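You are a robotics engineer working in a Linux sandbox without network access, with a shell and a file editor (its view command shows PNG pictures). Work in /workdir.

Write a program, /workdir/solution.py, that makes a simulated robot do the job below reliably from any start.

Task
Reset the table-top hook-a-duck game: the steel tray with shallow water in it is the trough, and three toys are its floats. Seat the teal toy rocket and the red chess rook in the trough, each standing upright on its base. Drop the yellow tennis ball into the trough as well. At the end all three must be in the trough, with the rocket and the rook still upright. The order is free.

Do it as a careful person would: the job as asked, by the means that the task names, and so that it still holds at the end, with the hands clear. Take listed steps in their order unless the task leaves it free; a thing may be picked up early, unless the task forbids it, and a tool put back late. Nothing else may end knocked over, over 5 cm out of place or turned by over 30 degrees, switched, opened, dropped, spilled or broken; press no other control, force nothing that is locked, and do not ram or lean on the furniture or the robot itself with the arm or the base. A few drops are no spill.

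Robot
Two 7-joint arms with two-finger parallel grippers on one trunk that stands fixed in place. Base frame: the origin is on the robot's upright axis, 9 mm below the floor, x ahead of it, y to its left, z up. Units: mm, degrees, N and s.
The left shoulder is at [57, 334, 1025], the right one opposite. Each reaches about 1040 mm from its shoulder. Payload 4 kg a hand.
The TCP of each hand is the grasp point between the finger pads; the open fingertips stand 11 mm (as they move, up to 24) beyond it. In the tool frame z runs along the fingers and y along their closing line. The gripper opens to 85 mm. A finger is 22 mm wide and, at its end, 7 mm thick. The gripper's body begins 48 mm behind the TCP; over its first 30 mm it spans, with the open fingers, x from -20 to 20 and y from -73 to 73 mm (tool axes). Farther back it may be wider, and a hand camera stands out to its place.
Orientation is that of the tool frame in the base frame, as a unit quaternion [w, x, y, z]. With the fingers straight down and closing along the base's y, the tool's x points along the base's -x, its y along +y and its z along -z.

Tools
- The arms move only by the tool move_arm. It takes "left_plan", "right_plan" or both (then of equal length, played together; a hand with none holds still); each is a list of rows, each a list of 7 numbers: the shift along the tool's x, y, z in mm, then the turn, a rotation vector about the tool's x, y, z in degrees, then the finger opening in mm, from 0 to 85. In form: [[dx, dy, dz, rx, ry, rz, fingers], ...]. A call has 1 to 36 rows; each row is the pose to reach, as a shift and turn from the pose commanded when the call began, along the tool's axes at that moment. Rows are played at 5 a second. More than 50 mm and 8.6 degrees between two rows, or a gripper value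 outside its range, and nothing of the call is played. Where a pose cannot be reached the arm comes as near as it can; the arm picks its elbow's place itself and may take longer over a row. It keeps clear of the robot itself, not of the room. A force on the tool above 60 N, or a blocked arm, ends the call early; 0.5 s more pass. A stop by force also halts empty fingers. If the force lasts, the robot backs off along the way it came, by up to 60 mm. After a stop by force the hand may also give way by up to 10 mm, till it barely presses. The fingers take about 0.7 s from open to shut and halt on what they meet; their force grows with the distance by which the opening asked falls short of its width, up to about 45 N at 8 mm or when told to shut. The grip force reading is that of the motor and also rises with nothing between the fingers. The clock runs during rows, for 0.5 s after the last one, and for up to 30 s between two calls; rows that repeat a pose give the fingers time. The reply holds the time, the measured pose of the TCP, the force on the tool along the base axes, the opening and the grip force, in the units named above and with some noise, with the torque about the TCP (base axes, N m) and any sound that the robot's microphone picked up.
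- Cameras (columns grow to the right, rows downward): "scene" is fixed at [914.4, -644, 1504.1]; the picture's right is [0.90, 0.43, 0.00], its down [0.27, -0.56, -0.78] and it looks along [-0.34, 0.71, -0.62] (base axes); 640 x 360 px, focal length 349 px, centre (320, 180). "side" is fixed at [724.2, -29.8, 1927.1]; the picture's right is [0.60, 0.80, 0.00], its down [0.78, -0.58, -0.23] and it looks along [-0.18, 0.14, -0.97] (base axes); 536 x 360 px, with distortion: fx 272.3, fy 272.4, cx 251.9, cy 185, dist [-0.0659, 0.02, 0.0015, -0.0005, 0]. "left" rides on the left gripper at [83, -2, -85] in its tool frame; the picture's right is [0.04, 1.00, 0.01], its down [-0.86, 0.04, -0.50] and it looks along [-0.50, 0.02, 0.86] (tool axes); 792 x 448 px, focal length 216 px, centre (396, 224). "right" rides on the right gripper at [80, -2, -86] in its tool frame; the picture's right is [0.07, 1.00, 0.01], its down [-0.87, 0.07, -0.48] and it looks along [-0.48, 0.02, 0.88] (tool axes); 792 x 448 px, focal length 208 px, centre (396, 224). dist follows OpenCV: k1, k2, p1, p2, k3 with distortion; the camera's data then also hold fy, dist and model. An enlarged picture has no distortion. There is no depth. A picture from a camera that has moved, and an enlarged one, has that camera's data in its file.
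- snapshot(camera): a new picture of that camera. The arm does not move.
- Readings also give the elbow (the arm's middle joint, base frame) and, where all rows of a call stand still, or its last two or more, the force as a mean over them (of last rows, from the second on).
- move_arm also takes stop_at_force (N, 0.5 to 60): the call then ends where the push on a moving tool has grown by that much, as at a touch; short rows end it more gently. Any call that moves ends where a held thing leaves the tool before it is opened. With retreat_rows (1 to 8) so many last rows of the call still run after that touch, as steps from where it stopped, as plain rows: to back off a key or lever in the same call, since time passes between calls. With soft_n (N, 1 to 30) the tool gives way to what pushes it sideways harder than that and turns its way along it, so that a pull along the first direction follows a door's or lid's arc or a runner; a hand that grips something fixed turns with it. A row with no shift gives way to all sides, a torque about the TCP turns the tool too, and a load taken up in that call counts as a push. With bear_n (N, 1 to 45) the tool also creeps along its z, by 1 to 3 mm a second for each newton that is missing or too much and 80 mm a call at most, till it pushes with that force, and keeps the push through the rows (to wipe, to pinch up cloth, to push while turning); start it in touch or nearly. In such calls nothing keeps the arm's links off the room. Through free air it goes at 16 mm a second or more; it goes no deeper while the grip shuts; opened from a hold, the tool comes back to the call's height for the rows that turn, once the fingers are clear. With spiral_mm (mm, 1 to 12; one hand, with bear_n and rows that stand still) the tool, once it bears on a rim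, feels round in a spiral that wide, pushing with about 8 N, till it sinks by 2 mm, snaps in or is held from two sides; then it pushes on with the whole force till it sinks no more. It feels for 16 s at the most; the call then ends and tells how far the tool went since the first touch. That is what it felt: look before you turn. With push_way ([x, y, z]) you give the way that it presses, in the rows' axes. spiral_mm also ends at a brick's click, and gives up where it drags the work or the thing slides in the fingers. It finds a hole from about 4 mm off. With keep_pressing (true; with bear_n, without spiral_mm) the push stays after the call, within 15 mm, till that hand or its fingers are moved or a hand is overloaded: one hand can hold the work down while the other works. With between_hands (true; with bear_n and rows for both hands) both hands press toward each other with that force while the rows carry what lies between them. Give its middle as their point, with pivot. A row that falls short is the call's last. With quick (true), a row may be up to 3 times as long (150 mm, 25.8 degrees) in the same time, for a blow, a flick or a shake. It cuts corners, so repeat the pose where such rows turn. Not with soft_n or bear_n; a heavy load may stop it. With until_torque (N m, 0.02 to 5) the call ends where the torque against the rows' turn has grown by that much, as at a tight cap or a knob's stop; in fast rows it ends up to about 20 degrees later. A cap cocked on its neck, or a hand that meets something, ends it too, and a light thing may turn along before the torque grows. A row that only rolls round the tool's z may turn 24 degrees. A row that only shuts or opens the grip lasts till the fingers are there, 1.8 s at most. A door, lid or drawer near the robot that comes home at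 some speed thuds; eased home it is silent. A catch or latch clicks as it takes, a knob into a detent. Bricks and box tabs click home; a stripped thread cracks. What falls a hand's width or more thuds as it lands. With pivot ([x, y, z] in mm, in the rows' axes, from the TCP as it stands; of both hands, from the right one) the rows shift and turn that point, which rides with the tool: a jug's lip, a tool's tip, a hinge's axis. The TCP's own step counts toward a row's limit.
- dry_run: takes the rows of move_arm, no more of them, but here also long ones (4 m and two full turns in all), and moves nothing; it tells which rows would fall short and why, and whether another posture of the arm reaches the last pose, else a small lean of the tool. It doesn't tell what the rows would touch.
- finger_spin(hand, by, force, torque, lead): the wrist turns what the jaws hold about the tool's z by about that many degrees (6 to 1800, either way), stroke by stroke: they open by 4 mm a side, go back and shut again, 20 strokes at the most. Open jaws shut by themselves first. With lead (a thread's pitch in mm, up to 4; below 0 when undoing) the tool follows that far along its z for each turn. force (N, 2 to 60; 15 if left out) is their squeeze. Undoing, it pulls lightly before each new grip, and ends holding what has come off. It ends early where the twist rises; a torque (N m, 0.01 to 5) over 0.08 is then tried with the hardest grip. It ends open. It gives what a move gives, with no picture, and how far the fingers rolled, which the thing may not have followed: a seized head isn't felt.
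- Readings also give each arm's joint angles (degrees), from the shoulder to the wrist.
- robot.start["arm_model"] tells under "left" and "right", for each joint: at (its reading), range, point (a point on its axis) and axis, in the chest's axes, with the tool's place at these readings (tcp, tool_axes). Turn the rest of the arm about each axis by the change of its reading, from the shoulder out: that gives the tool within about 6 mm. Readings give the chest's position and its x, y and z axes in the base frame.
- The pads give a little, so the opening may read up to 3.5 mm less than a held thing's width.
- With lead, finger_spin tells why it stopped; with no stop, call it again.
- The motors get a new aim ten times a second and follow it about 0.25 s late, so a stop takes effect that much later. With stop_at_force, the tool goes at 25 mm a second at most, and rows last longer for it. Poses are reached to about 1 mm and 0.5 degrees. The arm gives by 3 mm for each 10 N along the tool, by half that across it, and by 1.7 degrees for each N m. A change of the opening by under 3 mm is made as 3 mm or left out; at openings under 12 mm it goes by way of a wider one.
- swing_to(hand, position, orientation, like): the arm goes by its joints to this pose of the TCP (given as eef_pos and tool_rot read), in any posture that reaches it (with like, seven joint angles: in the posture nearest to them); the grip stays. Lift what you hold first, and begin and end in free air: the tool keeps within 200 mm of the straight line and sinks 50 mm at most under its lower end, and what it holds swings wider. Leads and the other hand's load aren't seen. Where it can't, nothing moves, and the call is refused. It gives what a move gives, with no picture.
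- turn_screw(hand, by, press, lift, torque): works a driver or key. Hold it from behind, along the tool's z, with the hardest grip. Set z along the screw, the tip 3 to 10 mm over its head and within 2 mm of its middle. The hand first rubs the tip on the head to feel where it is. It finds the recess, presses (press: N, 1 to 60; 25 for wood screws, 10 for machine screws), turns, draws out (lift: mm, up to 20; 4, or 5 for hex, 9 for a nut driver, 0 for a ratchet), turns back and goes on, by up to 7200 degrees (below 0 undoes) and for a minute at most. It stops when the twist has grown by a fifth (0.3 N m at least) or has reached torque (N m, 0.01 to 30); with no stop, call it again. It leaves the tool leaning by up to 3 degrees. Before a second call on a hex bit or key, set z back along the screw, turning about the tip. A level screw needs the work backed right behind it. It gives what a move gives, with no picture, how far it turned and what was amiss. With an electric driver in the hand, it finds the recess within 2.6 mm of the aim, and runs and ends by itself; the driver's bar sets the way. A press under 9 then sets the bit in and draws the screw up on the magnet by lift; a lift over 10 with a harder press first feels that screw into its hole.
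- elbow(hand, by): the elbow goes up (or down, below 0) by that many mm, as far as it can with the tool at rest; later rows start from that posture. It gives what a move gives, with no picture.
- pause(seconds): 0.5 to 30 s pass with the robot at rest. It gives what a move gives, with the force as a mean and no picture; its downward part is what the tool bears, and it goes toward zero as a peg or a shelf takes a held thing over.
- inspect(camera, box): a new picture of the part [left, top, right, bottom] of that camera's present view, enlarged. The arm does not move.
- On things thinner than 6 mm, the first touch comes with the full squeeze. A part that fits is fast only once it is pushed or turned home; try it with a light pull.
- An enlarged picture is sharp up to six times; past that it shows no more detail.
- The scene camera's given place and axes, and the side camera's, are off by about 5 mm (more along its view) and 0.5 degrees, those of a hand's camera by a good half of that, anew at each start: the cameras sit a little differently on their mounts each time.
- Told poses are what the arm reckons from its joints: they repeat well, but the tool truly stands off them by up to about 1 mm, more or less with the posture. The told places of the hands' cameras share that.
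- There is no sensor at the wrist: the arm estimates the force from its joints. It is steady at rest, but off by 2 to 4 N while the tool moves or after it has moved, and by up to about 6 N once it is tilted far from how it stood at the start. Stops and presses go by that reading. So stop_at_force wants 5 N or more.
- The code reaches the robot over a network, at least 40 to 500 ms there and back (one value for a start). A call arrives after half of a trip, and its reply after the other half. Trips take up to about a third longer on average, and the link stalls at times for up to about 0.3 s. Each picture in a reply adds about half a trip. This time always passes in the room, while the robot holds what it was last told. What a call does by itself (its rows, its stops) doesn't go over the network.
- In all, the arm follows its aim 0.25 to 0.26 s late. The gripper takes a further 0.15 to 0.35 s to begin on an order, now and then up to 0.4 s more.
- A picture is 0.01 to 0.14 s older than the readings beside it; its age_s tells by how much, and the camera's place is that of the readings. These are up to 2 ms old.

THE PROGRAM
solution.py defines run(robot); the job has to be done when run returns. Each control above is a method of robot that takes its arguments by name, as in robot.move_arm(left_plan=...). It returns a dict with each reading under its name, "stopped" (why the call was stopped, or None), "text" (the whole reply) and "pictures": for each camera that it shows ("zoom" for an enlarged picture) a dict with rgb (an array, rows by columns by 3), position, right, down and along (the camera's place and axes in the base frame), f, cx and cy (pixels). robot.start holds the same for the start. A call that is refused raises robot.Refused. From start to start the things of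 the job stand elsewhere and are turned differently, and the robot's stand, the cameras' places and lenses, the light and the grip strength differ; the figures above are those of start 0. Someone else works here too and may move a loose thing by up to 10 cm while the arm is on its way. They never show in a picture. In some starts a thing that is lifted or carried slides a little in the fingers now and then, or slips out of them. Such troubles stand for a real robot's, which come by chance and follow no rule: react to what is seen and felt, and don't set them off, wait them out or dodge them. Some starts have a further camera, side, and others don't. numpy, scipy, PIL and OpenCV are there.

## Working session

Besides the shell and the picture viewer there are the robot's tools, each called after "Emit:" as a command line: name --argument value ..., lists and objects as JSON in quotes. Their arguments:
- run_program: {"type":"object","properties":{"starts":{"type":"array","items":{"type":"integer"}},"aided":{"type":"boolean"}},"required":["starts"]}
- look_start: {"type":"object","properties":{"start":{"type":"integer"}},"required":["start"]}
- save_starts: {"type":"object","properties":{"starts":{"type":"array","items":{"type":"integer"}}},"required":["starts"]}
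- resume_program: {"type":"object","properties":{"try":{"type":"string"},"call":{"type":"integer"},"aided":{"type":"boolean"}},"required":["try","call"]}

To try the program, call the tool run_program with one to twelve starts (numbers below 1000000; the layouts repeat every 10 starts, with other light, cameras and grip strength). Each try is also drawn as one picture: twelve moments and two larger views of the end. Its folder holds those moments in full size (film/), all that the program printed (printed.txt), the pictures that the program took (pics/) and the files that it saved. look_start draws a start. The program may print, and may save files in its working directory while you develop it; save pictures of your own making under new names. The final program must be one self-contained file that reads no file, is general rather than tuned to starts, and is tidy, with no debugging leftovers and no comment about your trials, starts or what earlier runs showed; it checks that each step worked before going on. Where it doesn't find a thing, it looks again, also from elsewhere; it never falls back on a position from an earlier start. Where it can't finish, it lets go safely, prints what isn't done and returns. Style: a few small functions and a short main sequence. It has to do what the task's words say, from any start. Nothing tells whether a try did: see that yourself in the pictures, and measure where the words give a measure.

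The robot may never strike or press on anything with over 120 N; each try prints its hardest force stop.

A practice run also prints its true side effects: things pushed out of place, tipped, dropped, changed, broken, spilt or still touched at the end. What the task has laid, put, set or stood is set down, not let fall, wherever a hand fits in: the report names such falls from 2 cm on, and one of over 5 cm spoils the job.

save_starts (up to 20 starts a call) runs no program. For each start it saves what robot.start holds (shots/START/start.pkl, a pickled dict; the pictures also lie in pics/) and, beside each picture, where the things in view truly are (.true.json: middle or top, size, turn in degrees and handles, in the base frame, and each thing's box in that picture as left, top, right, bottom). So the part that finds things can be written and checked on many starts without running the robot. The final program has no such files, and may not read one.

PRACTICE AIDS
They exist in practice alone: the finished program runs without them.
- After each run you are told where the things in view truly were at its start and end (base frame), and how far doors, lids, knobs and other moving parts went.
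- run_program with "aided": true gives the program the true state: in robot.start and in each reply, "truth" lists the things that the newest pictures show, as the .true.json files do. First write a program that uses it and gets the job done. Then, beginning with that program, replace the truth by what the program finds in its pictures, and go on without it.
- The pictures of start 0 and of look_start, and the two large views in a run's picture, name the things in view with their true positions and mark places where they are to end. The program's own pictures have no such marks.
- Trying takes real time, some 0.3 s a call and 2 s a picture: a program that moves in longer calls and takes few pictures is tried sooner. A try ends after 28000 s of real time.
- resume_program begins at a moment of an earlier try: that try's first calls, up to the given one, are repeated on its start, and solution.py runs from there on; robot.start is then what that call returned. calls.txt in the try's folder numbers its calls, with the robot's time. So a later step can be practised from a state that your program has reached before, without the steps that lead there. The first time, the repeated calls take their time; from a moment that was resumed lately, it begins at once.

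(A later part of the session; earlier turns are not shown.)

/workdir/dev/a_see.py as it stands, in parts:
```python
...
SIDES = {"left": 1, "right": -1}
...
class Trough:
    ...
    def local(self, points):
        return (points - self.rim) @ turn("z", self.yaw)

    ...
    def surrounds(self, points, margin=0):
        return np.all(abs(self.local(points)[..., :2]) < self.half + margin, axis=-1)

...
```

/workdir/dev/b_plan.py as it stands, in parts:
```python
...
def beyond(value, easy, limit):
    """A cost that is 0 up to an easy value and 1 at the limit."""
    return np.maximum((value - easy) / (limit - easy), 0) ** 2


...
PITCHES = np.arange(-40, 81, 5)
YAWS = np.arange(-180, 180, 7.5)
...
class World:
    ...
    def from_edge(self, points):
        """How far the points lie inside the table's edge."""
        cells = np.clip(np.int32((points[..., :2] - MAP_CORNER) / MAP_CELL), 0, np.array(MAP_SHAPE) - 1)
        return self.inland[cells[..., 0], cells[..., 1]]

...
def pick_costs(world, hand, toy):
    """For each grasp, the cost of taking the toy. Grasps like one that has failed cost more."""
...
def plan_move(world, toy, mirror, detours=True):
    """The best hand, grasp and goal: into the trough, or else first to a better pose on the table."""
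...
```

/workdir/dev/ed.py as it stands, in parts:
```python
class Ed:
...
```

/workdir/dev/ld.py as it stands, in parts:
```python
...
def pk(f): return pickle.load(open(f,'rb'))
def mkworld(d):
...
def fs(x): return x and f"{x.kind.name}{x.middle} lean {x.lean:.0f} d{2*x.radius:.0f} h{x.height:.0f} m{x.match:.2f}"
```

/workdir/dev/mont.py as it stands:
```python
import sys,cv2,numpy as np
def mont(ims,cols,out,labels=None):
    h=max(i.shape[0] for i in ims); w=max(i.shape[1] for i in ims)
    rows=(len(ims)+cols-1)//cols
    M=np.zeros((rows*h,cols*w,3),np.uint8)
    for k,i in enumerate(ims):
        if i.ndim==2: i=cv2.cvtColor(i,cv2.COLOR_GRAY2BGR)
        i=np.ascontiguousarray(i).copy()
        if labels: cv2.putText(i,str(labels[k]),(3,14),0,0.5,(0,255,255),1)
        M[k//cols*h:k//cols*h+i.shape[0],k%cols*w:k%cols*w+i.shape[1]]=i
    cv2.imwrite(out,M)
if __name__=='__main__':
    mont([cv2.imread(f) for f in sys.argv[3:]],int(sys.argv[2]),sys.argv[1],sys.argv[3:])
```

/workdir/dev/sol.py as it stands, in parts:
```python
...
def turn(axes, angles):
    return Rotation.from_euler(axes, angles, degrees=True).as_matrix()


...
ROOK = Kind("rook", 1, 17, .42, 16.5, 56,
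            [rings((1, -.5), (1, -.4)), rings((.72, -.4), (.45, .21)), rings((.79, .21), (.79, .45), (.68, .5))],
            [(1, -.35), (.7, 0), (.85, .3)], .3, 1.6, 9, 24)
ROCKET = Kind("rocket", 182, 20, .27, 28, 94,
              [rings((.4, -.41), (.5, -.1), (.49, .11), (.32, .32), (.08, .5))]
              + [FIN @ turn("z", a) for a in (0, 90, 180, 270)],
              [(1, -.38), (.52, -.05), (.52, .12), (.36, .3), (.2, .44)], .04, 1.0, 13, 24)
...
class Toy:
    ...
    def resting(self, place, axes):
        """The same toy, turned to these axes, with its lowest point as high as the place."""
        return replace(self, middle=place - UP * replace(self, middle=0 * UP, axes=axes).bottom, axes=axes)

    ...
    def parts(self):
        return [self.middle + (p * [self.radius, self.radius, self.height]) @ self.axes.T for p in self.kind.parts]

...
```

```bash
cd /workdir/dev && cat c_act.py d_debug.py x_slip.py ld.py ed.py build.sh
```

```text
# ---------------------------------------------------------------- moving and looking

SURVEY_HEIGHT = 1210.0
# x, y, yaw and tilt of the left hand; the right one mirrors them. The last is where a hand waits.
SURVEY = [(620, 520, -45, 40), (560, 380, 20, 18), (690, 350, -15, 24), (660, 190, -40, 35), (590, 30, -25, 22),
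          (420, -90, 10, 45), (510, 140, 20, 22), (500, 270, -65, 42), (440, 540, -45, 35)]
EASY_POSTURE = [-35, 15, 0, 70, -20, 90, 70]
SQUEEZE = 8.0  # a full grip that doesn't snap shut behind a toy that slips


class Setback(Exception):
    """A step didn't work."""


def survey_pose(hand, stop=SURVEY[-1]):
    x, y, yaw, tilt = stop
    return pose_at([x, y * SIDES[hand], SURVEY_HEIGHT], pointing(yaw * SIDES[hand], tilt))


def timed(path, step):
    """The path as one pose a row, at most this many mm apart, starting and ending gently."""
    places, turns = path[:, :3, 3], Rotation.from_matrix(path[:, :3, :3])
    rows = np.maximum(np.linalg.norm(np.diff(places, axis=0), axis=1) / step,
                      np.degrees((turns[:-1].inv() * turns[1:]).magnitude()) / 7)
    marks = np.r_[0, np.cumsum(rows + 1e-6)]
    count = int(marks[-1]) + 3
    pace = np.minimum(np.minimum(np.arange(1, count + 1), np.arange(count, 0, -1)), 3)
    at = np.minimum(np.cumsum(pace) / pace.sum() * marks[-1], marks[-1])
    return pose_at(np.transpose([np.interp(at, marks, c) for c in places.T]), Slerp(marks, turns)(at).as_matrix())


class Body:
    """The robot, with its latest readings and its cameras' mounting errors."""

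    def __init__(self, robot):
        self.robot, self.state, self.mounts = robot, dict(robot.start), {}
        self.cameras = {name: View(name, picture) for name, picture in robot.start["pictures"].items()}
        self.first = {hand: self.pose(hand) for hand in SIDES}
        self.openings = dict.fromkeys(SIDES, 85.0)

    def call(self, tool, **arguments):
        try:
            return getattr(self.robot, tool)(**arguments)
        except self.robot.Refused as refusal:
            raise Setback(f"{tool} was refused: {refusal}") from refusal

    def pose(self, hand):
        w, x, y, z = self.state[hand + "_tool_rot"]
        return pose_at(self.state[hand + "_eef_pos"], Rotation.from_quat([x, y, z, w]).as_matrix())

    def corners(self, hand, goal):
        """The present pose and the goal, as corners of a path."""
        pose, joints = self.pose(hand), self.state[hand + "_joint angles"]
        return (np.r_[pose[:3, 3], lean_and_spin(hand, pose, joints[6])], np.r_[goal[:3, 3], lean_and_spin(hand, goal)])

    def is_at(self, hand, goal, within=5):
        pose = self.pose(hand)
        return np.linalg.norm(pose[:3, 3] - goal[:3, 3]) < within and angle(pose[:3, :3].T, goal[:3, :3].T).max() < 3

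    def width(self, hand):
        return min(self.state[hand + "_width"], 85.0)

    def holds(self, hand):
        return self.width(hand) > self.openings[hand] + 2.5

    def follow(self, hand, path, step=40, **stops):
        """Move through the poses. Returns why the move was stopped, or None."""
        poses = timed(np.array([self.pose(hand), *path]), step)
        for part in np.array_split(poses, -(-len(poses) // 36)):
            steps = np.linalg.inv(self.pose(hand)) @ part
            rows = np.c_[steps[:, :3, 3], Rotation.from_matrix(steps[:, :3, :3]).as_rotvec(degrees=True)]
            plan = {hand + "_plan": np.insert(rows, 6, self.openings[hand], 1).tolist()}
            self.state.update(self.call("move_arm", **plan, **stops))
            if self.state["stopped"]:
                break
        return self.state["stopped"]

    def fingers(self, hand, opening):
        self.openings[hand] = min(float(opening), 85.0)
        self.state.update(self.call("move_arm", **{hand + "_plan": [[0, 0, 0, 0, 0, 0, self.openings[hand]]] * 3}))

    def camera_now(self, name):
        view = copy.copy(self.cameras[name])
        if name in SIDES:
            moved = self.pose(name) @ np.linalg.inv(self.first[name])
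            view.place, view.axes = moved[:3, :3] @ view.place + moved[:3, 3], view.axes @ moved[:3, :3].T
        return view

    def enlarge(self, name, box):
        view = View(name, self.call("inspect", camera=name, box=[int(b) for b in box])["pictures"]["zoom"])
        view.correct(self.mounts.get(name, np.zeros(6)))
        return view

    def look_ahead(self, hand):
        """All that a hand's camera sees past the fingertips."""
        camera = self.camera_now(hand)
        bottom = camera.project((self.pose(hand) @ [11, 0, 11, 1])[:3])[1] - 8
        half = bottom * camera.size[0] / camera.size[1] / 2
        return self.enlarge(hand, [camera.size[0] / 2 - half, 0, camera.size[0] / 2 + half, bottom])

    def look_with(self, name, point, radius):
        camera = self.camera_now(name)
        pixels = camera.project(point + BALL.parts[0] * [radius, radius, 2 * radius])
        return self.enlarge(name, np.clip([pixels.min(0) - 12, pixels.max(0) + 12], 0, camera.size).ravel())

    def look_at(self, point, radius):
        """Enlarged pictures of a place from every camera that faces it."""
        return [self.look_with(name, point, radius) for name in self.cameras if self.camera_now(name).sees(point)]

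    def blockers(self, world, kind=None):
        """Spheres over the arms, and over the toys of all other kinds."""
        poses = {hand: self.pose(hand) for hand in SIDES}
        hands = [placed(poses[hand], hand_spheres(self.width(hand))) for hand in SIDES]
        return np.concatenate([world.other_toys(kind), *hands, *(arm_posture(*item)[1] for item in poses.items())])


def travel(body, world, hand, goal, held=None):
    """Take the hand to a pose along a clear path."""
    if held:
        spheres, kind = np.r_[hand_spheres(held.width), held.spheres() + [0, 0, 0, 4]], held.kind
    else:
        spheres, kind = hand_spheres(85), None
    path, cost = route(world, hand, *body.corners(hand, goal), spheres, kind)
    if cost > BLOCKED:
        raise Setback(f"no clear path for the {hand} hand")
    stopped = body.follow(hand, path, 30 if held else 40)
    if stopped or not body.is_at(hand, goal, 12):
        raise Setback(f"the {hand} hand didn't arrive ({stopped or 'out of reach'})")


def park(body, world, hand):
    """Bring an empty hand to where it waits, and unwind the arm there if need be."""
    goal = survey_pose(hand)
    if world is None:
        body.follow(hand, path_through(hand, body.corners(hand, goal)))
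    elif not body.is_at(hand, goal, 15):
        travel(body, world, hand, goal)
    if abs(body.state[hand + "_joint angles"][2]) > 50 or not body.is_at(hand, goal, 15):
        x, y, z, w = Rotation.from_matrix(goal[:3, :3]).as_quat()
        body.state.update(body.call("swing_to", hand=hand, position=goal[:3, 3].tolist(), orientation=[w, x, y, z],
                                    like=EASY_POSTURE))


def rise(body, hand, height):
    """Go straight up to this height, giving way toward the shoulder only where the reach ends."""
    pose = body.pose(hand)
    if pose[2, 3] < height - 3:
        path = path_through(hand, body.corners(hand, raised(pose, 1.1 * (height - pose[2, 3]))), 11)
        body.follow(hand, path[:-1], 18)


# ---------------------------------------------------------------- getting to know the table

def settled(toy):
    """A toy that seems to lean a little on a level surface stands upright."""
    if toy.lean > 12:
        return toy
    return replace(toy, axes=turn("z", np.degrees(np.arctan2(toy.axes[1, 0], toy.axes[0, 0]))))


def survey_views(body, world, shift):
    for hand in SIDES:
        park(body, world, hand)
    views = [v for v in body.look_at(np.array([750.0, 30.0, 750.0]), 400) if v.camera not in SIDES]
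    for hand in SIDES:
        for stop in [np.add(stop, shift) for stop in SURVEY[:-1]] + SURVEY[-1:]:
            body.follow(hand, path_through(hand, body.corners(hand, survey_pose(hand, stop))))
            views.append(body.look_ahead(hand))
    return views


def understand(views, old):
    """The world that the pictures show. The old one, if any, lends its table height and sizes."""
    if old:
        table, trough = old.table, follow_trough(views, old.trough)
    elif first := next(filter(None, (find_toy(views, kind, 600, 940) for kind in (BALL, ROOK))), None):
        table = first.bottom - 3
        trough = find_trough(views, table)
    else:
        raise Setback("no toy is in sight")
    if trough.match < GOOD_RIM:
        raise Setback("the trough isn't in sight")
    low = table - (60 if old else 10)
    found = [find_toy(views, kind, low, table + 120, old and old.last_seen.get(kind), trough) for kind in KINDS]
    toys = {toy.kind: settled(toy) for toy in found if toy}
    if not old:
        table = np.median([table] + [toy.bottom for kind, toy in toys.items() if kind is not BALL])
    return World(table, height_map(views, table), trough, toys, old)


def survey(body, old=None):
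    """Look the table over with both hands; if something is missing, look again from other places."""
    views, world = [], None
    for shift in ([0, 0, 0, 0], [-25, -60, 15, -6]):
        views += survey_views(body, old, shift)
        body.mounts = body.mounts or mounting_errors(views)
        try:
            world = understand(views, old)
            if len(world.toys) == len(KINDS):
                break
        except Setback as setback:
            print("Looking over the table:", setback)
    if world is None:
        raise Setback("the trough and the toys weren't found")
    return world


def recheck_trough(body, world):
    """Look at the trough again. Returns by how much its corners have moved."""
    old, views = world.trough, body.look_at(world.trough.rim, 190)
    new = follow_trough(views, old, body.blockers(world))
    if new.match < GOOD_RIM / 2:
        raise Setback("the trough can't be made out")
    world.trough = new
    shift = np.linalg.norm(world.trough.outline()[0] - old.outline()[0], axis=-1).max()
    for kind, toy in world.toys.items():
        if shift > 4 and old.holds(toy):
            middle = world.trough.rim + turn("z", world.trough.yaw) @ old.local(toy.middle)
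            world.toys[kind] = replace(toy, middle=middle)
    return shift


def recheck_toy(body, world, kind):
    """Look at a toy again, then farther round it if it isn't there. Returns by how much it has moved."""
    blockers, old = body.blockers(world, kind), world.toys.pop(kind)
    inside, views = world.trough.holds(old), body.look_at(old.middle, 80)
    toy = Outlines(views, old, world.trough, blockers).fit(old, tilt=True, resize=not inside, tries=500)
    if toy.match < (GOOD_MATCH if inside else .86) or toy.offset(old) > 10:
        if inside and kind is not BALL:
            raise Setback(f"the {kind.name} can't be made out in the trough from here")
        views += body.look_at(old.middle, 260)
        toy = find_toy(views, kind, world.table - 10, world.table + 120, old, world.trough, blockers)
    if toy is None:
        raise Setback(f"the {kind.name} isn't near where it was")
    world.toys[kind] = world.last_seen[kind] = settled(toy)
    return world.toys[kind].offset(old)


def in_hand(body, world, hand, held):
    """How the toy now sits in the tool frame. Between the pads it can only slide, and pivot about their line."""
    to_room = np.linalg.inv(body.pose(hand))

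    def slid(x):
        x = np.r_[x, 0]
        return replace(held, middle=held.middle + [x[0], 0, x[1]], axes=turn("y", x[2]) @ held.axes).seen_from(to_room)

    toy = held.seen_from(to_room)
    outlines = Outlines(body.look_at(toy.middle, 75), toy, world.trough, body.blockers(world, toy.kind))
    for steps in ([4.0, 4.0], [4.0, 4.0, 12.0]):
        fitted = outlines.best(slid, np.array(steps))
        if fitted.match > GOOD_MATCH and outlines.overlaps(fitted).mean() > outlines.overlaps(toy).mean() + .04:
            toy = fitted
    return toy.seen_from(body.pose(hand))


# ---------------------------------------------------------------- moving a toy

def approach(body, world, kind, mirror):
    """Bring a hand over the toy, following it if it has moved. Returns the plan that holds."""
    for _ in range(4):
        plan = plan_move(world, world.toys[kind], mirror)
        if plan.cost > 2 * BLOCKED:
            raise Setback(f"there is no safe way to move the {kind.name}")
        before, grasp = world.toys[kind], grasps(world.toys[kind])[plan.grasp]
        park(body, world, "left" if plan.hand == "right" else "right")
        travel(body, world, plan.hand, raised(grasp, HOVER))
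        if recheck_toy(body, world, kind) < 8:
            world.toys[kind] = replace(world.toys[kind], axes=before.axes)
            return plan
    raise Setback(f"the {kind.name} keeps moving")


def pick_up(body, world, plan, toy):
    """Grip the toy under the hand and lift it. Returns the toy in the tool frame."""
    hand, grasp = plan.hand, grasps(toy)[plan.grasp]
    body.fingers(hand, toy.opening)
    body.follow(hand, [raised(grasp, HOVER - 10)], 5)
    body.follow(hand, [grasp], 5, stop_at_force=9)
    if not body.is_at(hand, grasp, 8):
        raise Setback(f"the hand didn't get down round the {toy.kind.name}")
    view = [body.look_with(hand, toy.middle, 75)]
    if Outlines(view, toy, world.trough, body.blockers(world, toy.kind)).overlaps(toy, spill=0).sum() < .65:
        raise Setback(f"the {toy.kind.name} isn't between the fingers")
    held = toy.seen_from(body.pose(hand))
    body.fingers(hand, 0)
    if not .4 * toy.width < body.width(hand) < 2 * toy.radius + 8:
        raise Setback(f"the fingers missed the {toy.kind.name}")
    if body.width(hand) > 21:
        body.fingers(hand, body.width(hand) - SQUEEZE)
    world.set_down.discard(toy.kind)
    rise(body, hand, max(grasp[2, 3], world.table + 40) + HOVER)
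    return replace(held, middle=held.middle * [1, 0, 1])


def check_grip(body, hand, held):
    if not body.holds(hand):
        raise Setback(f"the {held.kind.name} slipped out")


def lower(body, world, hand, pose, held):
    """Lower the held toy till it rests, or to the height from which the ball is to drop."""
    drop = held.seen_from(np.linalg.inv(pose)).bottom > world.table + FLOOR + 4
    stopped = body.follow(hand, [raised(pose, HOVER - 10), raised(pose, 12)], 5, stop_at_force=9)
    stopped = stopped or body.follow(hand, [raised(pose, 0 if drop else -14)], 2, stop_at_force=6)
    check_grip(body, hand, held)
    if body.pose(hand)[2, 3] > pose[2, 3] + 8 or not (stopped or drop):
        raise Setback(f"the {held.kind.name} didn't come to rest where it should")


def bring(body, world, plan, held, mirror, into_trough):
    """Carry the toy over its goal, look again, and lower it."""
    hand = plan.hand
    for looks in range(5):
        check_grip(body, hand, held)
        goals = trough_goals(world, held, mirror, 12) if into_trough else table_goals(world, held, plan.goal.axes)
        pose, cost = put_pose(world, hand, held, goals, body.pose(hand))
        if cost > 2 * BLOCKED:
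            raise Setback(f"there is no room to set the {held.kind.name} down")
        near = np.linalg.norm(raised(pose, HOVER)[:3, 3] - body.pose(hand)[:3, 3]) < 20
        travel(body, world, hand, raised(pose, HOVER), held=held)
        check_grip(body, hand, held)
        if looks and near:
            lower(body, world, hand, pose, held)
            world.toys[held.kind] = held.seen_from(np.linalg.inv(body.pose(hand)))
            world.set_down.add(held.kind)
            return
        recheck_trough(body, world)
        held = in_hand(body, world, hand, held)
    raise Setback("the trough keeps moving")


def let_go(body, world, hand, opening):
    body.fingers(hand, opening)
    rise(body, hand, world.table + 150)
    body.fingers(hand, 85)


def put_down(body, world, plan, held, mirror):
    """Set the toy down as planned or, failing that twice, on the table; then let go and back off."""
    hand, kind = plan.hand, held.kind
    for attempt in range(4):
        try:
            bring(body, world, plan, held, mirror, attempt < 2 and world.trough.holds(plan.goal))
            break
        except Setback as setback:
            print(f"Putting the {kind.name} down:", setback)
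            world.toys.pop(kind, None)
            if not body.holds(hand):
                break
            rise(body, hand, world.table + 140)
    else:
        pose = body.pose(hand)
        body.follow(hand, [raised(pose, world.table + 15 - pose[2, 3])], 4, stop_at_force=6)
    let_go(body, world, hand, body.width(hand) + RELEASE)


def move_toy(body, world, kind, mirror):
    plan = approach(body, world, kind, mirror)
    toy = world.toys[kind]
    try:
        held = pick_up(body, world, plan, toy)
    except Setback:
        world.failed_grasps.append(grasps(toy)[plan.grasp])
        let_go(body, world, plan.hand, toy.opening)
        raise
    put_down(body, world, plan, held, mirror)
    recheck_trough(body, world)
    for other in [k for k, t in world.toys.items() if k is kind or world.trough.holds(t)]:
        recheck_toy(body, world, other)


def reset_game(body, world):
    """Move toys till all three are seen in the trough, or nothing more can be done."""
    mirror, tries = choose_mirror(world), dict.fromkeys(KINDS, 10)
    while waiting := [kind for kind in KINDS if not world.is_done(kind) and tries[kind] > 0]:
        kind = waiting[0]
        tries[kind] -= 1
        try:
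            if kind in world.toys:
                move_toy(body, world, kind, mirror)
            else:
                world = survey(body, world)
                tries[kind] -= 0 if kind in world.toys else 5
        except Setback as setback:
            print(f"Moving the {kind.name}:", setback)
    return world


def run(robot):
    body, world = Body(robot), None
    try:
        for hand in SIDES:
            rise(body, hand, SURVEY_HEIGHT - 40)
        world = reset_game(body, survey(body))
        for hand in SIDES:
            park(body, world, hand)
    except Setback as setback:
        print("Stopping:", setback)
    missing = [kind.name for kind in KINDS if not (world and world.is_done(kind))]
    print("Not done: " + ", ".join(missing) if missing else "Done: all three toys are in the trough.")


# ======== dev logging wrapper
import pickle, time
np.set_printoptions(precision=1, suppress=True, linewidth=250)
_B = {}
def _log(*a):
    print(f"[{_B['b'].state.get('time', 0):.0f} #{_B['r'].n}]" if 'b' in _B else '', *a, file=open('log.txt', 'a'))
def _f(x):
    if isinstance(x, Toy): return f"{x.kind.name}{x.middle} lean {x.lean:.0f} head {np.degrees(np.arctan2(x.axes[1,2],x.axes[0,2])):.0f} d{2*x.radius:.0f} h{x.height:.0f} m{x.match:.2f}"
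    if isinstance(x, Trough): return f"trough{x.rim} yaw {x.yaw:.1f} {2*x.half} m{x.match:.2f}"
    if isinstance(x, Plan): return f"{x.hand} cost {x.cost:.2f} pitch {PITCHES[x.grasp[0]]} yaw {YAWS[x.grasp[1]]} goal {x.goal.middle} lean {x.goal.lean:.0f}"
    if isinstance(x, World): return f"table {x.table:.1f} {_f(x.trough)} " + ' | '.join(map(_f, x.toys.values()))
    return str(x)
def _wrap(name, after):
    fn = globals()[name]
    def w(*a, **k):
        r = fn(*a, **k); after(r, *a); return r
    globals()[name] = w
def _dump(name, o): pickle.dump(o, open(f"{name}_{_B['r'].n}.pkl", 'wb'))
def _vd(v): return dict(camera=v.camera, png=cv2.imencode('.png', v.rgb)[1], f=v.f, centre=v.centre, told=v.told, place=v.place, axes=v.axes)
def _td(t): return t and dict(kind=t.kind.name, middle=t.middle, axes=t.axes, radius=t.radius, height=t.height)
def _trd(t): return (t.rim, t.yaw, t.half, t.depth)
def _wd(w): return dict(table=w.table, heights=w.heights, inland=np.float32(w.inland), trough=_trd(w.trough), toys=[_td(t) for t in w.toys.values()])
def _und(r, views, old):
    _log('world', _f(r)); _dump('views', [_vd(v) for v in views]); _dump('world', _wd(r))
    cv2.imwrite(f"heights_{_B['r'].n}.png", cv2.applyColorMap(np.uint8(np.clip(r.heights / 350, 0, 1) ** .7 * 255), cv2.COLORMAP_TURBO)[::-1, ::-1])
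def _tr(kind):
    return ' TRUE ' + str([(t['centre'], t.get('tilt')) for t in _B['r'].truth if kind in t['name'] and 'holder' not in t['name'] and 'centre' in t]) if _B['r'].truth else ''
_wrap('understand', _und)
_wrap('plan_move', lambda r, w, t, m: w is _B.get('w') and (_log('plan', t.kind.name, _f(r)), _dump('plan', (_wd(w), m))))
_wrap('recheck_trough', lambda r, b, w: _log(f'recheck {r:.1f}', _f(w.trough), _tr('steel')))
_wrap('recheck_toy', lambda r, b, w, k: _log(f'recheck {r:.1f}', _f(w.toys[k]), _tr(k.name)))
_wrap('find_toy', lambda r, v, k, lo, hi, known=None, tr=None, bl=NO_SPHERES: known and (_log('find', _f(r)), _dump('find', ([_vd(x) for x in v], lo, hi, bl, _td(known), _trd(tr)))))
_wrap('in_hand', lambda r, b, w, h, held: _log('in_hand', 'same' if r.offset(held) < .01 else f'CHANGED {r.middle - held.middle} {angle(r.axes[:, 2], held.axes[:, 2]):.1f}', _f(r.seen_from(np.linalg.inv(b.pose(h)))), _tr(r.kind.name)))
_wrap('put_pose', lambda r, w, h, *a: _log(f'put {r[1]:.2f}', r[0][:3, 3], lean_and_spin(h, r[0])))
_wrap('route', lambda r, w, h, *a: _log(f'  route {r[1]:.2f} top {r[0][:, 2, 3].max() - w.table:.0f}'))
_wrap('follow_trough', lambda r, v, old, bl=NO_SPHERES: _dump('follow', ([_vd(x) for x in v], _trd(old), bl)))
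_move_toy = move_toy
def move_toy(body, world, *a):
    _B['w'] = world; return _move_toy(body, world, *a)
class _R:
    def __init__(s, r): s.r, s.n, s.truth, s.start, s.Refused = r, 0, None, r.start, r.Refused
    def __getattr__(s, name):
        def call(**k):
            s.n += 1; o = getattr(s.r, name)(**k); s.truth = o.pop('truth', None)
            if name in ('move_arm', 'swing_to'):
                h = k.get('hand') or ('left' if 'left_plan' in k else 'right')
                extra = {a: b for a, b in o.items() if a not in s.start and 'allow' not in a}
                _log('   mv' if name == 'move_arm' else '   swing', h, o[h + '_eef_pos'], 'w', o[h + '_width'], 'F', o[h + '_ft_force'], 'J', [round(j) for j in o[h + '_joint angles']], 'STOP ' + str(o['stopped']) if o['stopped'] else '', ('EXTRA ' + str(extra)) if extra else '')
            return o
        return call
_Body = Body
def Body(r):
    _B['b'] = _Body(r); return _B['b']
_run = run
def run(robot):
    t = time.time(); _B['r'] = _R(robot); _run(_B['r']); _log('real', time.time() - t)

# ---- practice only: tip the toy over once
_S = {}
_bring = bring
def bring(body, world, plan, held, *a):
    r = np.random.default_rng(int(abs(body.first['left'][:3, 3].sum() * 10)))
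    pick, where, az = ['rook', 'rocket'][r.integers(2)], ['table', 'table', 'trough'][r.integers(3)], r.uniform(0, 360)
    if not _S and pick == held.kind.name:
        _S[1] = 1; hand = plan.hand
        goals = table_goals(world, held, np.eye(3)) if where == 'table' else [(0, held.resting(np.r_[world.trough.rim[:2], world.table + 3], np.eye(3)))]
        for az in az + np.arange(0, 360, 20):
            ax = turn('zyz', [-az, 48, az]); opts = []
            for spin in range(0, 360, 30):
                for _, g in goals[:4]:
                    t = held.resting(np.r_[g.middle[:2], g.bottom + 4], ax @ turn('z', spin)); R = t.axes @ held.axes.T
                    opts.append(pose_at(t.middle - R @ held.middle, R))
            c = world.cost(hand, np.array(opts), releasing_hand(held), held.kind, LIFTS)
            if c.min() < .8: break
        pose = opts[c.argmin()]
        print('SIMULATED TIP', pick, where, round(az)); _log('SLIP')
        travel(body, world, hand, raised(pose, HOVER), held=held); body.follow(hand, [pose], 10)
        o = body.openings[hand]; body.fingers(hand, body.width(hand) + 14); rise(body, hand, world.table + 150); body.fingers(hand, o)
    return _bring(body, world, plan, held, *a)
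import sys,pickle,glob,os; sys.path.insert(0,'/workdir/dev')
from sol import *
from mont import mont
np.set_printoptions(precision=2,suppress=True,linewidth=200)
K={k.name:k for k in KINDS}
def mkview(d):
    v=View.__new__(View); v.camera=d['camera']; v.rgb=cv2.imdecode(d['png'],1); v.f=d['f']; v.size=np.array(v.rgb.shape[1::-1]); v.centre=d['centre']; v.told=d['told']; v.place=d['place']; v.axes=d['axes']; return v
def mktoy(d): return d and Toy(K[d['kind']],d['middle'],d['axes'],d['radius'],d['height'])
def pk(f): return pickle.load(open(f,'rb'))
def mkworld(d):
    w=World.__new__(World); w.table=d['table']; w.heights=d['heights']; w.inland=d['inland']; w.set_down=set(); w.trough=Trough(*d['trough']); w.toys={K[t['kind']]:mktoy(t) for t in d['toys']}
    w.gaps=signed_distances(w.heights); w.failed_grasps=[]; return w
def draw(v,toys):
    im=np.ascontiguousarray(v.rgb[...,::-1]).copy()
    for t in toys:
        for p in t.parts(): cv2.polylines(im,[cv2.convexHull(np.int32(v.project(p)))],True,(255,0,255),1)
    return im
def fs(x): return x and f"{x.kind.name}{x.middle} lean {x.lean:.0f} d{2*x.radius:.0f} h{x.height:.0f} m{x.match:.2f}"
class Ed:
    def __init__(s,p): s.p='/workdir/dev/'+p; s.s=open(s.p).read()
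    def __call__(s,a,b):
        assert s.s.count(a)==1,(s.s.count(a),a)
        s.s=s.s.replace(a,b); open(s.p,'w').write(s.s)
    def fn(s,name,new):
        i=s.s.index('def '+name+'('); j=s.s.find('\n\n\n',i); j=len(s.s)-1 if j<0 else j
        s.s=s.s[:i]+new.strip('\n')+s.s[j:]; open(s.p,'w').write(s.s)
#!/bin/sh
cd /workdir/dev; cat a_see.py b_plan.py c_act.py > sol.py
if [ "$1" = final ]; then cp sol.py ../solution.py; else cat sol.py d_debug.py $1 > ../solution.py; fi
python3 -m py_compile ../solution.py; rm -rf ../__pycache__
```

```bash
cd /workdir/dev && python3 - <<'E'
from ed import Ed
e=Ed('b_plan.py')
e("""    inside = np.array([cv2.pointPolygonTest(world.top, (x, y), True) for x, y, _ in places])
""","")
e("""    costs = (beyond(inside, 75, 40) + beyond(room, 90, toy.height / 2) + 9 * world.trough.surrounds(places)
             + np.linalg.norm(places[:, :2] - [600, 0], axis=1) / 800)""",
"""    costs = (beyond(world.from_edge(places), 75, 40) + beyond(room, 90, toy.height / 2)
             + 9 * world.trough.surrounds(places) + np.linalg.norm(places[:, :2] - [600, 0], axis=1) / 800)""")
E
./build.sh; ls ../runs | tail -20; ls ../runs/012_start8{3,4,9}; cat sm.py lg.sh; for r in ../runs/012*; do echo == $r; cat $r/printed.txt | head -20 | cut -c1-200; done
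```

```text
010_start63
010_start64
010_start65
010_start66
010_start67
010_start69
011_start58
011_start62
011_start70
011_start71
011_start73
011_start74
011_start75
011_start79
012_start80
012_start81
012_start83
012_start84
012_start88
012_start89
../runs/012_start83:
calls.txt
film
film.png
find_106.pkl
follow_106.pkl
follow_64.pkl
heights_106.png
heights_44.png
log.txt
pics
plan_44.pkl
printed.txt
solution.py
views_106.pkl
views_44.pkl
world_106.pkl
world_44.pkl

../runs/012_start84:
calls.txt
film
film.png
find_109.pkl
follow_109.pkl
follow_126.pkl
follow_140.pkl
follow_166.pkl
follow_180.pkl
follow_68.pkl
heights_109.png
heights_44.png
log.txt
pics
plan_109.pkl
plan_148.pkl
plan_44.pkl
printed.txt
solution.py
views_109.pkl
views_44.pkl
world_109.pkl
world_44.pkl

../runs/012_start89:
calls.txt
film
film.png
find_171.pkl
find_66.pkl
follow_126.pkl
follow_171.pkl
follow_83.pkl
follow_97.pkl
heights_171.png
heights_44.png
log.txt
pics
plan_101.pkl
plan_171.pkl
plan_44.pkl
plan_57.pkl
plan_66.pkl
printed.txt
solution.py
views_171.pkl
views_44.pkl
world_171.pkl
world_44.pkl
import sys,re,glob,numpy as np
for d in sys.argv[1:]:
    L=open(d+'/log.txt').read().split('\n')
    tm=[];te=[];em={};out=[]
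    for l in L:
        m=re.search(r'(recheck [\d.]+|in_hand \w+).*?(trough|rook|rocket|ball)\[([^\]]*)\].* m([\d.]+)(?:  TRUE \[\(\[([^\]]*)\], (\w+))?',l)
        if m:
            e=np.array(m[3].split(),float)-np.array(m[5].split(','),float) if m[5] else np.zeros(3)
            if m[2]=='trough': tm.append(float(m[4])); te.append(np.hypot(*e[:2]))
            else: em.setdefault(m[2],[]).append((float(m[4]),np.linalg.norm(e)))
            if 'CHANGED' in l or (m[1][0]=='r' and float(m[1].split()[1])>8 and m[2]!='ball'): out.append(re.sub(' +',' ',l)[:160])
    pl=[re.search(r'plan (\w+) (\w)\w+ cost ([\d.]+) pitch (\S+)',l) for l in L]
    rt=[float(l.split()[3]) for l in L if ' route ' in l]
    print(d[-11:],f'trough m>={min(tm):.2f} e<={max(te):.1f};',' '.join(f'{k} m>={min(x[0] for x in v):.2f} e<={max(x[1] for x in v):.1f};' for k,v in em.items()),' '.join(f'{p[1][:3]}:{p[2]}{p[3]}/{p[4]}' for p in pl if p),f'route<={max(rt):.2f}')
    for o in out: print('    ',o)
#!/bin/sh
# lg.sh run from to : compact log between call numbers
awk -v a=$2 -v b=$3 '{n=$2; gsub(/[#\]]/,"",n); if (n+0>=a && n+0<=b) print}' /workdir/runs/$1/log.txt | sed 's/EXTRA.*//; s/ J \[.*\] STOP.*/ STOP/; s/ J \[.*//; s/  */ /g' | cut -c1-170
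== ../runs/012_start80
Moving the rook: the rook isn't between the fingers
Traceback (most recent call last):
  File "solution.py", line 1249, in run
    t = time.time(); _B['r'] = _R(robot); _run(_B['r']); _log('real', time.time() - t)
                                          ~~~~^^^^^^^^^
  File "solution.py", line 1185, in run
    world = reset_game(body, survey(body))
  File "solution.py", line 1171, in reset_game
    move_toy(body, world, kind, mirror)
    ~~~~~~~~^^^^^^^^^^^^^^^^^^^^^^^^^^^
  File "solution.py", line 1232, in move_toy
    _B['w'] = world; return _move_toy(body, world, *a)
                            ~~~~~~~~~^^^^^^^^^^^^^^^^^
  File "solution.py", line 1157, in move_toy
    put_down(body, world, plan, held, mirror)
    ~~~~~~~~^^^^^^^^^^^^^^^^^^^^^^^^^^^^^^^^^
== ../runs/012_start81
Traceback (most recent call last):
  File "solution.py", line 1249, in run
    t = time.time(); _B['r'] = _R(robot); _run(_B['r']); _log('real', time.time() - t)
                                          ~~~~^^^^^^^^^
  File "solution.py", line 1185, in run
    world = reset_game(body, survey(body))
  File "solution.py", line 1171, in reset_game
    move_toy(body, world, kind, mirror)
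    ~~~~~~~~^^^^^^^^^^^^^^^^^^^^^^^^^^^
  File "solution.py", line 1232, in move_toy
    _B['w'] = world; return _move_toy(body, world, *a)
                            ~~~~~~~~~^^^^^^^^^^^^^^^^^
  File "solution.py", line 1157, in move_toy
    put_down(body, world, plan, held, mirror)
    ~~~~~~~~^^^^^^^^^^^^^^^^^^^^^^^^^^^^^^^^^
  File "solution.py", line 1134, in put_down
== ../runs/012_start83
Putting the rook down: the left hand didn't arrive (stopped in row 9 (left hand): the held thing left the tool; the commanded pose is now the measured one)
Traceback (most recent call last):
  File "solution.py", line 1249, in run
    t = time.time(); _B['r'] = _R(robot); _run(_B['r']); _log('real', time.time() - t)
                                          ~~~~^^^^^^^^^
  File "solution.py", line 1185, in run
    world = reset_game(body, survey(body))
  File "solution.py", line 1171, in reset_game
    move_toy(body, world, kind, mirror)
    ~~~~~~~~^^^^^^^^^^^^^^^^^^^^^^^^^^^
  File "solution.py", line 1232, in move_toy
    _B['w'] = world; return _move_toy(body, world, *a)
                            ~~~~~~~~~^^^^^^^^^^^^^^^^^
  File "solution.py", line 1149, in move_toy
    plan = approach(body, world, kind, mirror)
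  File "solution.py", line 1052, in approach
== ../runs/012_start84
SIMULATED TIP rook trough 141
Putting the rook down: the rook slipped out
Moving the rook: there is no safe way to move the rook
Moving the rook: there is no safe way to move the rook
Moving the rook: there is no safe way to move the rook
Moving the rook: there is no safe way to move the rook
Moving the rook: there is no safe way to move the rook
Moving the rook: there is no safe way to move the rook
Moving the rook: there is no safe way to move the rook
Moving the rook: there is no safe way to move the rook
Not done: rook
== ../runs/012_start88
Traceback (most recent call last):
  File "solution.py", line 1249, in run
    t = time.time(); _B['r'] = _R(robot); _run(_B['r']); _log('real', time.time() - t)
                                          ~~~~^^^^^^^^^
  File "solution.py", line 1185, in run
    world = reset_game(body, survey(body))
  File "solution.py", line 1171, in reset_game
    move_toy(body, world, kind, mirror)
    ~~~~~~~~^^^^^^^^^^^^^^^^^^^^^^^^^^^
  File "solution.py", line 1232, in move_toy
    _B['w'] = world; return _move_toy(body, world, *a)
                            ~~~~~~~~~^^^^^^^^^^^^^^^^^
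  File "solution.py", line 1157, in move_toy
    put_down(body, world, plan, held, mirror)
    ~~~~~~~~^^^^^^^^^^^^^^^^^^^^^^^^^^^^^^^^^
  File "solution.py", line 1134, in put_down
== ../runs/012_start89
Moving the rook: the rook isn't between the fingers
SIMULATED TIP rocket trough 127
Putting the rocket down: the rocket slipped out
Moving the rocket: the rook can't be made out in the trough from here
Moving the rook: there is no safe way to move the rook
Moving the rook: there is no safe way to move the rook
Moving the rook: there is no safe way to move the rook
Moving the rook: there is no safe way to move the rook
Moving the rook: there is no safe way to move the rook
Moving the rook: there is no safe way to move the rook
Moving the rook: there is no safe way to move the rook
Traceback (most recent call last):
  File "solution.py", line 1249, in run
    t = time.time(); _B['r'] = _R(robot); _run(_B['r']); _log('real', time.time() - t)
                                          ~~~~^^^^^^^^^
  File "solution.py", line 1185, in run
```

```bash
cd /workdir/dev && cat > t_ly.py <<'E'
from ld import *
import time
for run,n in [('012_start83',106),('012_start84',109),('012_start89',171)]:
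    w=mkworld(pk(f'../runs/{run}/world_{n}.pkl')); m=pk(f'../runs/{run}/plan_44.pkl')[1]
    print(run,w.table,w.trough,m)
    for k,t in w.toys.items():
        t0=time.time(); p=plan_move(w,t,m)
        print('  ',fs(t),'local',w.trough.local(t.middle),'bottom %.1f'%(t.bottom-w.table),'axis',t.axes[:,2],'->',p.hand,'%.2f %.2f'%(p.cost,p.put_cost),PITCHES[p.grasp[0]],YAWS[p.grasp[1]],fs(p.goal),'%.1fs'%(time.time()-t0), [pick_costs(w,h,t).min().round(2) for h in SIDES])
E
python3 t_ly.py; ./lg.sh 012_start89 100 175 | grep -v ' mv '
```

```text
012_start83 737.1339236093518 Trough(rim=array([615.39, 281.78, 804.74]), yaw=np.float64(25.587706587013024), half=array([72.  , 57.96]), depth=np.float64(67.60428071283354), match=0.0) (-1, -1)
   rook[762.33 132.39 749.64] lean 94 d31 h55 m0.00 local [  68.01 -198.21  -55.1 ] bottom -1.4 axis [-0.82 -0.57 -0.08] -> left 2.51 0.84 -25 120.0 rook[569.62 293.28 767.51] lean 0 d31 h55 m0.00 2.1s [np.float64(0.89), np.float64(1.94)]
   rocket[531.92  96.44 781.42] lean 0 d49 h90 m0.00 local [-155.33 -131.12  -23.32] bottom -0.6 axis [0. 0. 1.] -> left 0.00 0.00 0 -165.0 rocket[595.83 249.28 784.98] lean 0 d49 h90 m0.00 0.4s [np.float64(0.0), np.float64(0.0)]
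   ball[858.95 -89.82 772.84] lean 0 d67 h67 m0.00 local [  59.18 -440.34  -31.9 ] bottom 2.5 axis [0. 0. 1.] -> left 1.21 0.32 45 -7.5 ball[637.98 297.03 780.29] lean 0 d67 h67 m0.00 0.8s [np.float64(0.89), np.float64(0.88)]
012_start84 741.8556071949721 Trough(rim=array([623.68, 176.71, 812.19]), yaw=np.float64(79.99674463734655), half=array([80.8, 65.1]), depth=np.float64(70.34442009824602), match=0.0) (-1, 1)
   rook[601.02 187.49 761.55] lean 94 d34 h58 m0.00 local [  6.68  24.19 -50.64] bottom 4.2 axis [-0.77  0.64 -0.07] -> left inf 0.33 -40 -180.0 rook[649.16 126.27 773.65] lean 0 d34 h58 m0.00 0.3s [np.float64(inf), np.float64(inf)]
   rocket[767.37 273.51 787.47] lean 0 d55 h91 m0.00 local [ 120.29 -124.69  -24.73] bottom 0.1 axis [0. 0. 1.] -> left 0.34 0.34 10 -135.0 rocket[640.3  129.55 790.39] lean 0 d55 h91 m0.00 0.4s [np.float64(0.0), np.float64(0.14)]
   ball[ 915.41 -153.25  782.13] lean 0 d75 h75 m0.00 local [-274.26 -344.62  -30.06] bottom 3.3 axis [0. 0. 1.] -> right 3.34 2.95 45 -15.0 ball[642.92 216.71 788.83] lean 0 d75 h75 m0.00 0.7s [np.float64(1.02), np.float64(0.39)]
012_start89 653.9702448101594 Trough(rim=array([634.62,  67.6 , 715.5 ]), yaw=np.float64(3.641505550902739), half=array([72.22, 58.03]), depth=np.float64(61.53435237100439), match=0.0) (1, 1)
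   rook[688.68  29.27 684.19] lean 167 d31 h54 m0.00 local [ 51.52 -41.69 -31.32] bottom 1.6 axis [ 0.01  0.22 -0.98] -> left inf 0.22 -40 -180.0 rook[676.9   40.05 683.89] lean 0 d31 h54 m0.00 0.3s [np.float64(inf), np.float64(inf)]
   rocket[616.42  63.27 673.98] lean 100 d51 h84 m0.00 local [-18.44  -3.17 -41.53] bottom 6.1 axis [ 0.11  0.98 -0.17] -> left 1.57 0.14 70 -30.0 rocket[670.   -90.   696.14] lean 0 d51 h84 m0.00 1.7s [np.float64(0.14), np.float64(inf)]
   ball[911.03 -66.6  690.41] lean 0 d67 h67 m0.00 local [ 267.34 -151.48  -25.1 ] bottom 3.2 axis [0. 0. 1.] -> right 1.55 1.19 40 22.5 ball[667.24  73.68 697.2 ] lean 0 d67 h67 m0.00 0.7s [np.float64(0.99), np.float64(0.11)]
[164 #101] recheck 3.2 rook[663.1 44.7 680.2] lean 0 head 0 d31 h54 m0.94 TRUE [([664.0, 45.0, 686.0], 0)]
[164 #101] plan rocket left cost 0.02 pitch 0 yaw -180.0 goal [664.4 91.8 697.6] lean 0
[164 #101] route 0.00 top 151
[168 #106] recheck 2.4 rocket[615.5 214.8 694.3] lean 0 head 0 d51 h84 m0.90 TRUE [([616.0, 215.0, 699.0], 0)]
[182 #113] SLIP
[182 #113] route 0.34 top 166
[205 #126] recheck 2.0 trough[634.8 67.5 715.5] yaw 3.6 [144.4 116.1] m0.35 TRUE [([635.0, 70.0, 689.0], 0)]
[205 #130] route 0.22 top 556
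[259 #171] find rook[688.7 29.3 684.2] lean 167 head 87 d31 h54 m0.85
[259 #171] find rocket[616.4 63.3 674. ] lean 100 head 84 d51 h84 m0.94
[259 #171] find ball[911. -66.6 690.4] lean 0 head 0 d67 h67 m0.92
[259 #171] world table 654.0 trough[634.6 67.6 715.5] yaw 3.6 [144.4 116.1] m0.45 rook[688.7 29.3 684.2] lean 167 head 87 d31 h54 m0.85 | rocket[616.4 63.3 674. ] lean 10
[259 #171] plan rook left cost inf pitch -40 yaw -180.0 goal [676.9 40. 683.9] lean 0
[259 #171] plan rook left cost inf pitch -40 yaw -180.0 goal [676.9 40. 683.9] lean 0
[259 #171] plan rook left cost inf pitch -40 yaw -180.0 goal [676.9 40. 683.9] lean 0
[259 #171] plan rook left cost inf pitch -40 yaw -180.0 goal [676.9 40. 683.9] lean 0
[259 #171] plan rook left cost inf pitch -40 yaw -180.0 goal [676.9 40. 683.9] lean 0
[259 #171] plan rook left cost inf pitch -40 yaw -180.0 goal [676.9 40. 683.9] lean 0
[259 #171] plan rook left cost inf pitch -40 yaw -180.0 goal [676.9 40. 683.9] lean 0
```

View /workdir/runs/012_start84/film.png

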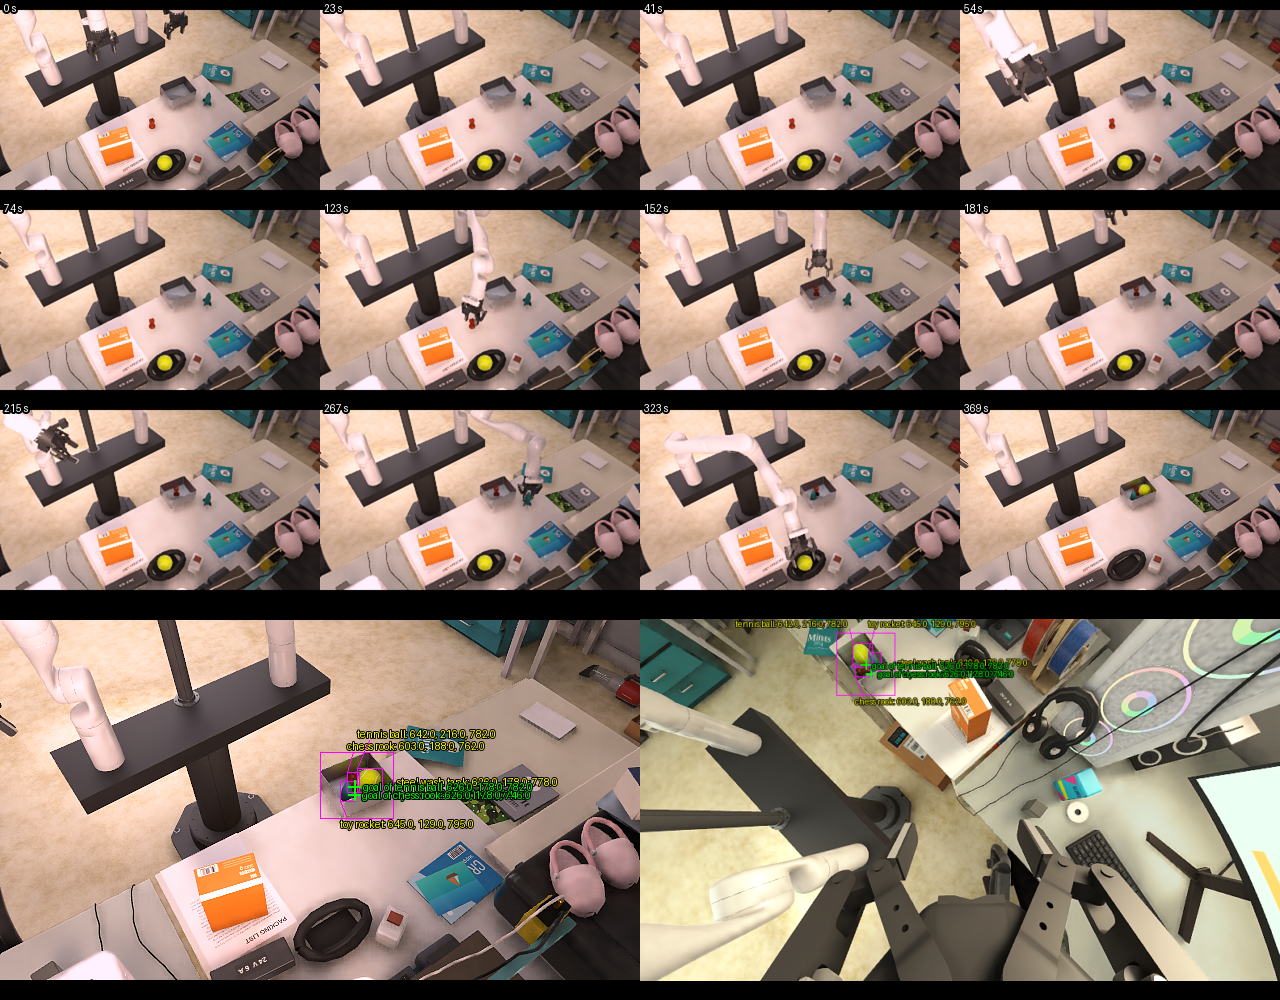

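```bash
cd /workdir/dev && cat > t_ly2.py <<'E'
from ld import *
import sol
sol.PITCHES=np.arange(-40,141,10)
rng=np.random.default_rng(0)
for run,n in [('012_start83',44),('012_start84',44),('012_start89',44)]:
    w=mkworld(pk(f'../runs/{run}/world_{n}.pkl'))
    for k in (ROOK,ROCKET):
        t0=w.toys[k]; res=[]
        while len(res)<30:
            loc=rng.uniform(-1,1,2)*w.trough.half
            p=w.trough.rim+turn('z',w.trough.yaw)@np.r_[loc,0]; p[2]=w.table+3
            t=t0.resting(p,turn('zyz',[45,94 if k is ROOK else 100,rng.uniform(0,360)]))
            if not w.trough.surrounds(np.concatenate(t.parts()),-2).all(): continue
            row=[]
            for kk in ([k,replace(k,grip_spare=12),replace(k,grip_at=0,grip_width=1.3,grip_spare=14),replace(k,grip_at=-.3,grip_width=2,grip_spare=10)] if k is ROOK else [k,replace(k,grip_spare=12),replace(k,grip_at=.25,grip_width=.9,grip_spare=12)]):
                ww=copy.copy(w); ww.toys={a:b for a,b in w.toys.items() if a is not k}
                tt=replace(t,kind=kk)
                c=np.array([pick_costs(ww,h,tt) for h in SIDES])
                if kk is k: row.append(c[:,sol.PITCHES<=80].min())
                row.append(c.min())
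            res.append(row)
        res=np.array(res); print(run,k.name,(res<2).mean(0),np.isfinite(res).mean(0),'any',(res.min(1)<2).mean())
E
python3 t_ly2.py
```

```text
012_start83 rook [0.17 0.3  0.4  0.7  0.67] [0.23 0.43 0.53 0.8  0.83] any 0.7333333333333333
012_start83 rocket [0.33 0.47 0.63 0.5 ] [0.37 0.6  0.83 0.63] any 0.6666666666666666
012_start84 rook [0.47 0.53 0.7  0.83 0.87] [0.57 0.67 0.73 0.9  0.93] any 0.9666666666666667
012_start84 rocket [0.47 0.83 0.87 0.83] [0.53 0.83 1.   0.93] any 0.9
012_start89 rook [0.37 0.4  0.53 0.67 0.5 ] [0.47 0.53 0.6  0.77 0.67] any 0.7333333333333333
012_start89 rocket [0.4  0.77 0.97 0.93] [0.5  0.9  0.97 0.97] any 1.0
```

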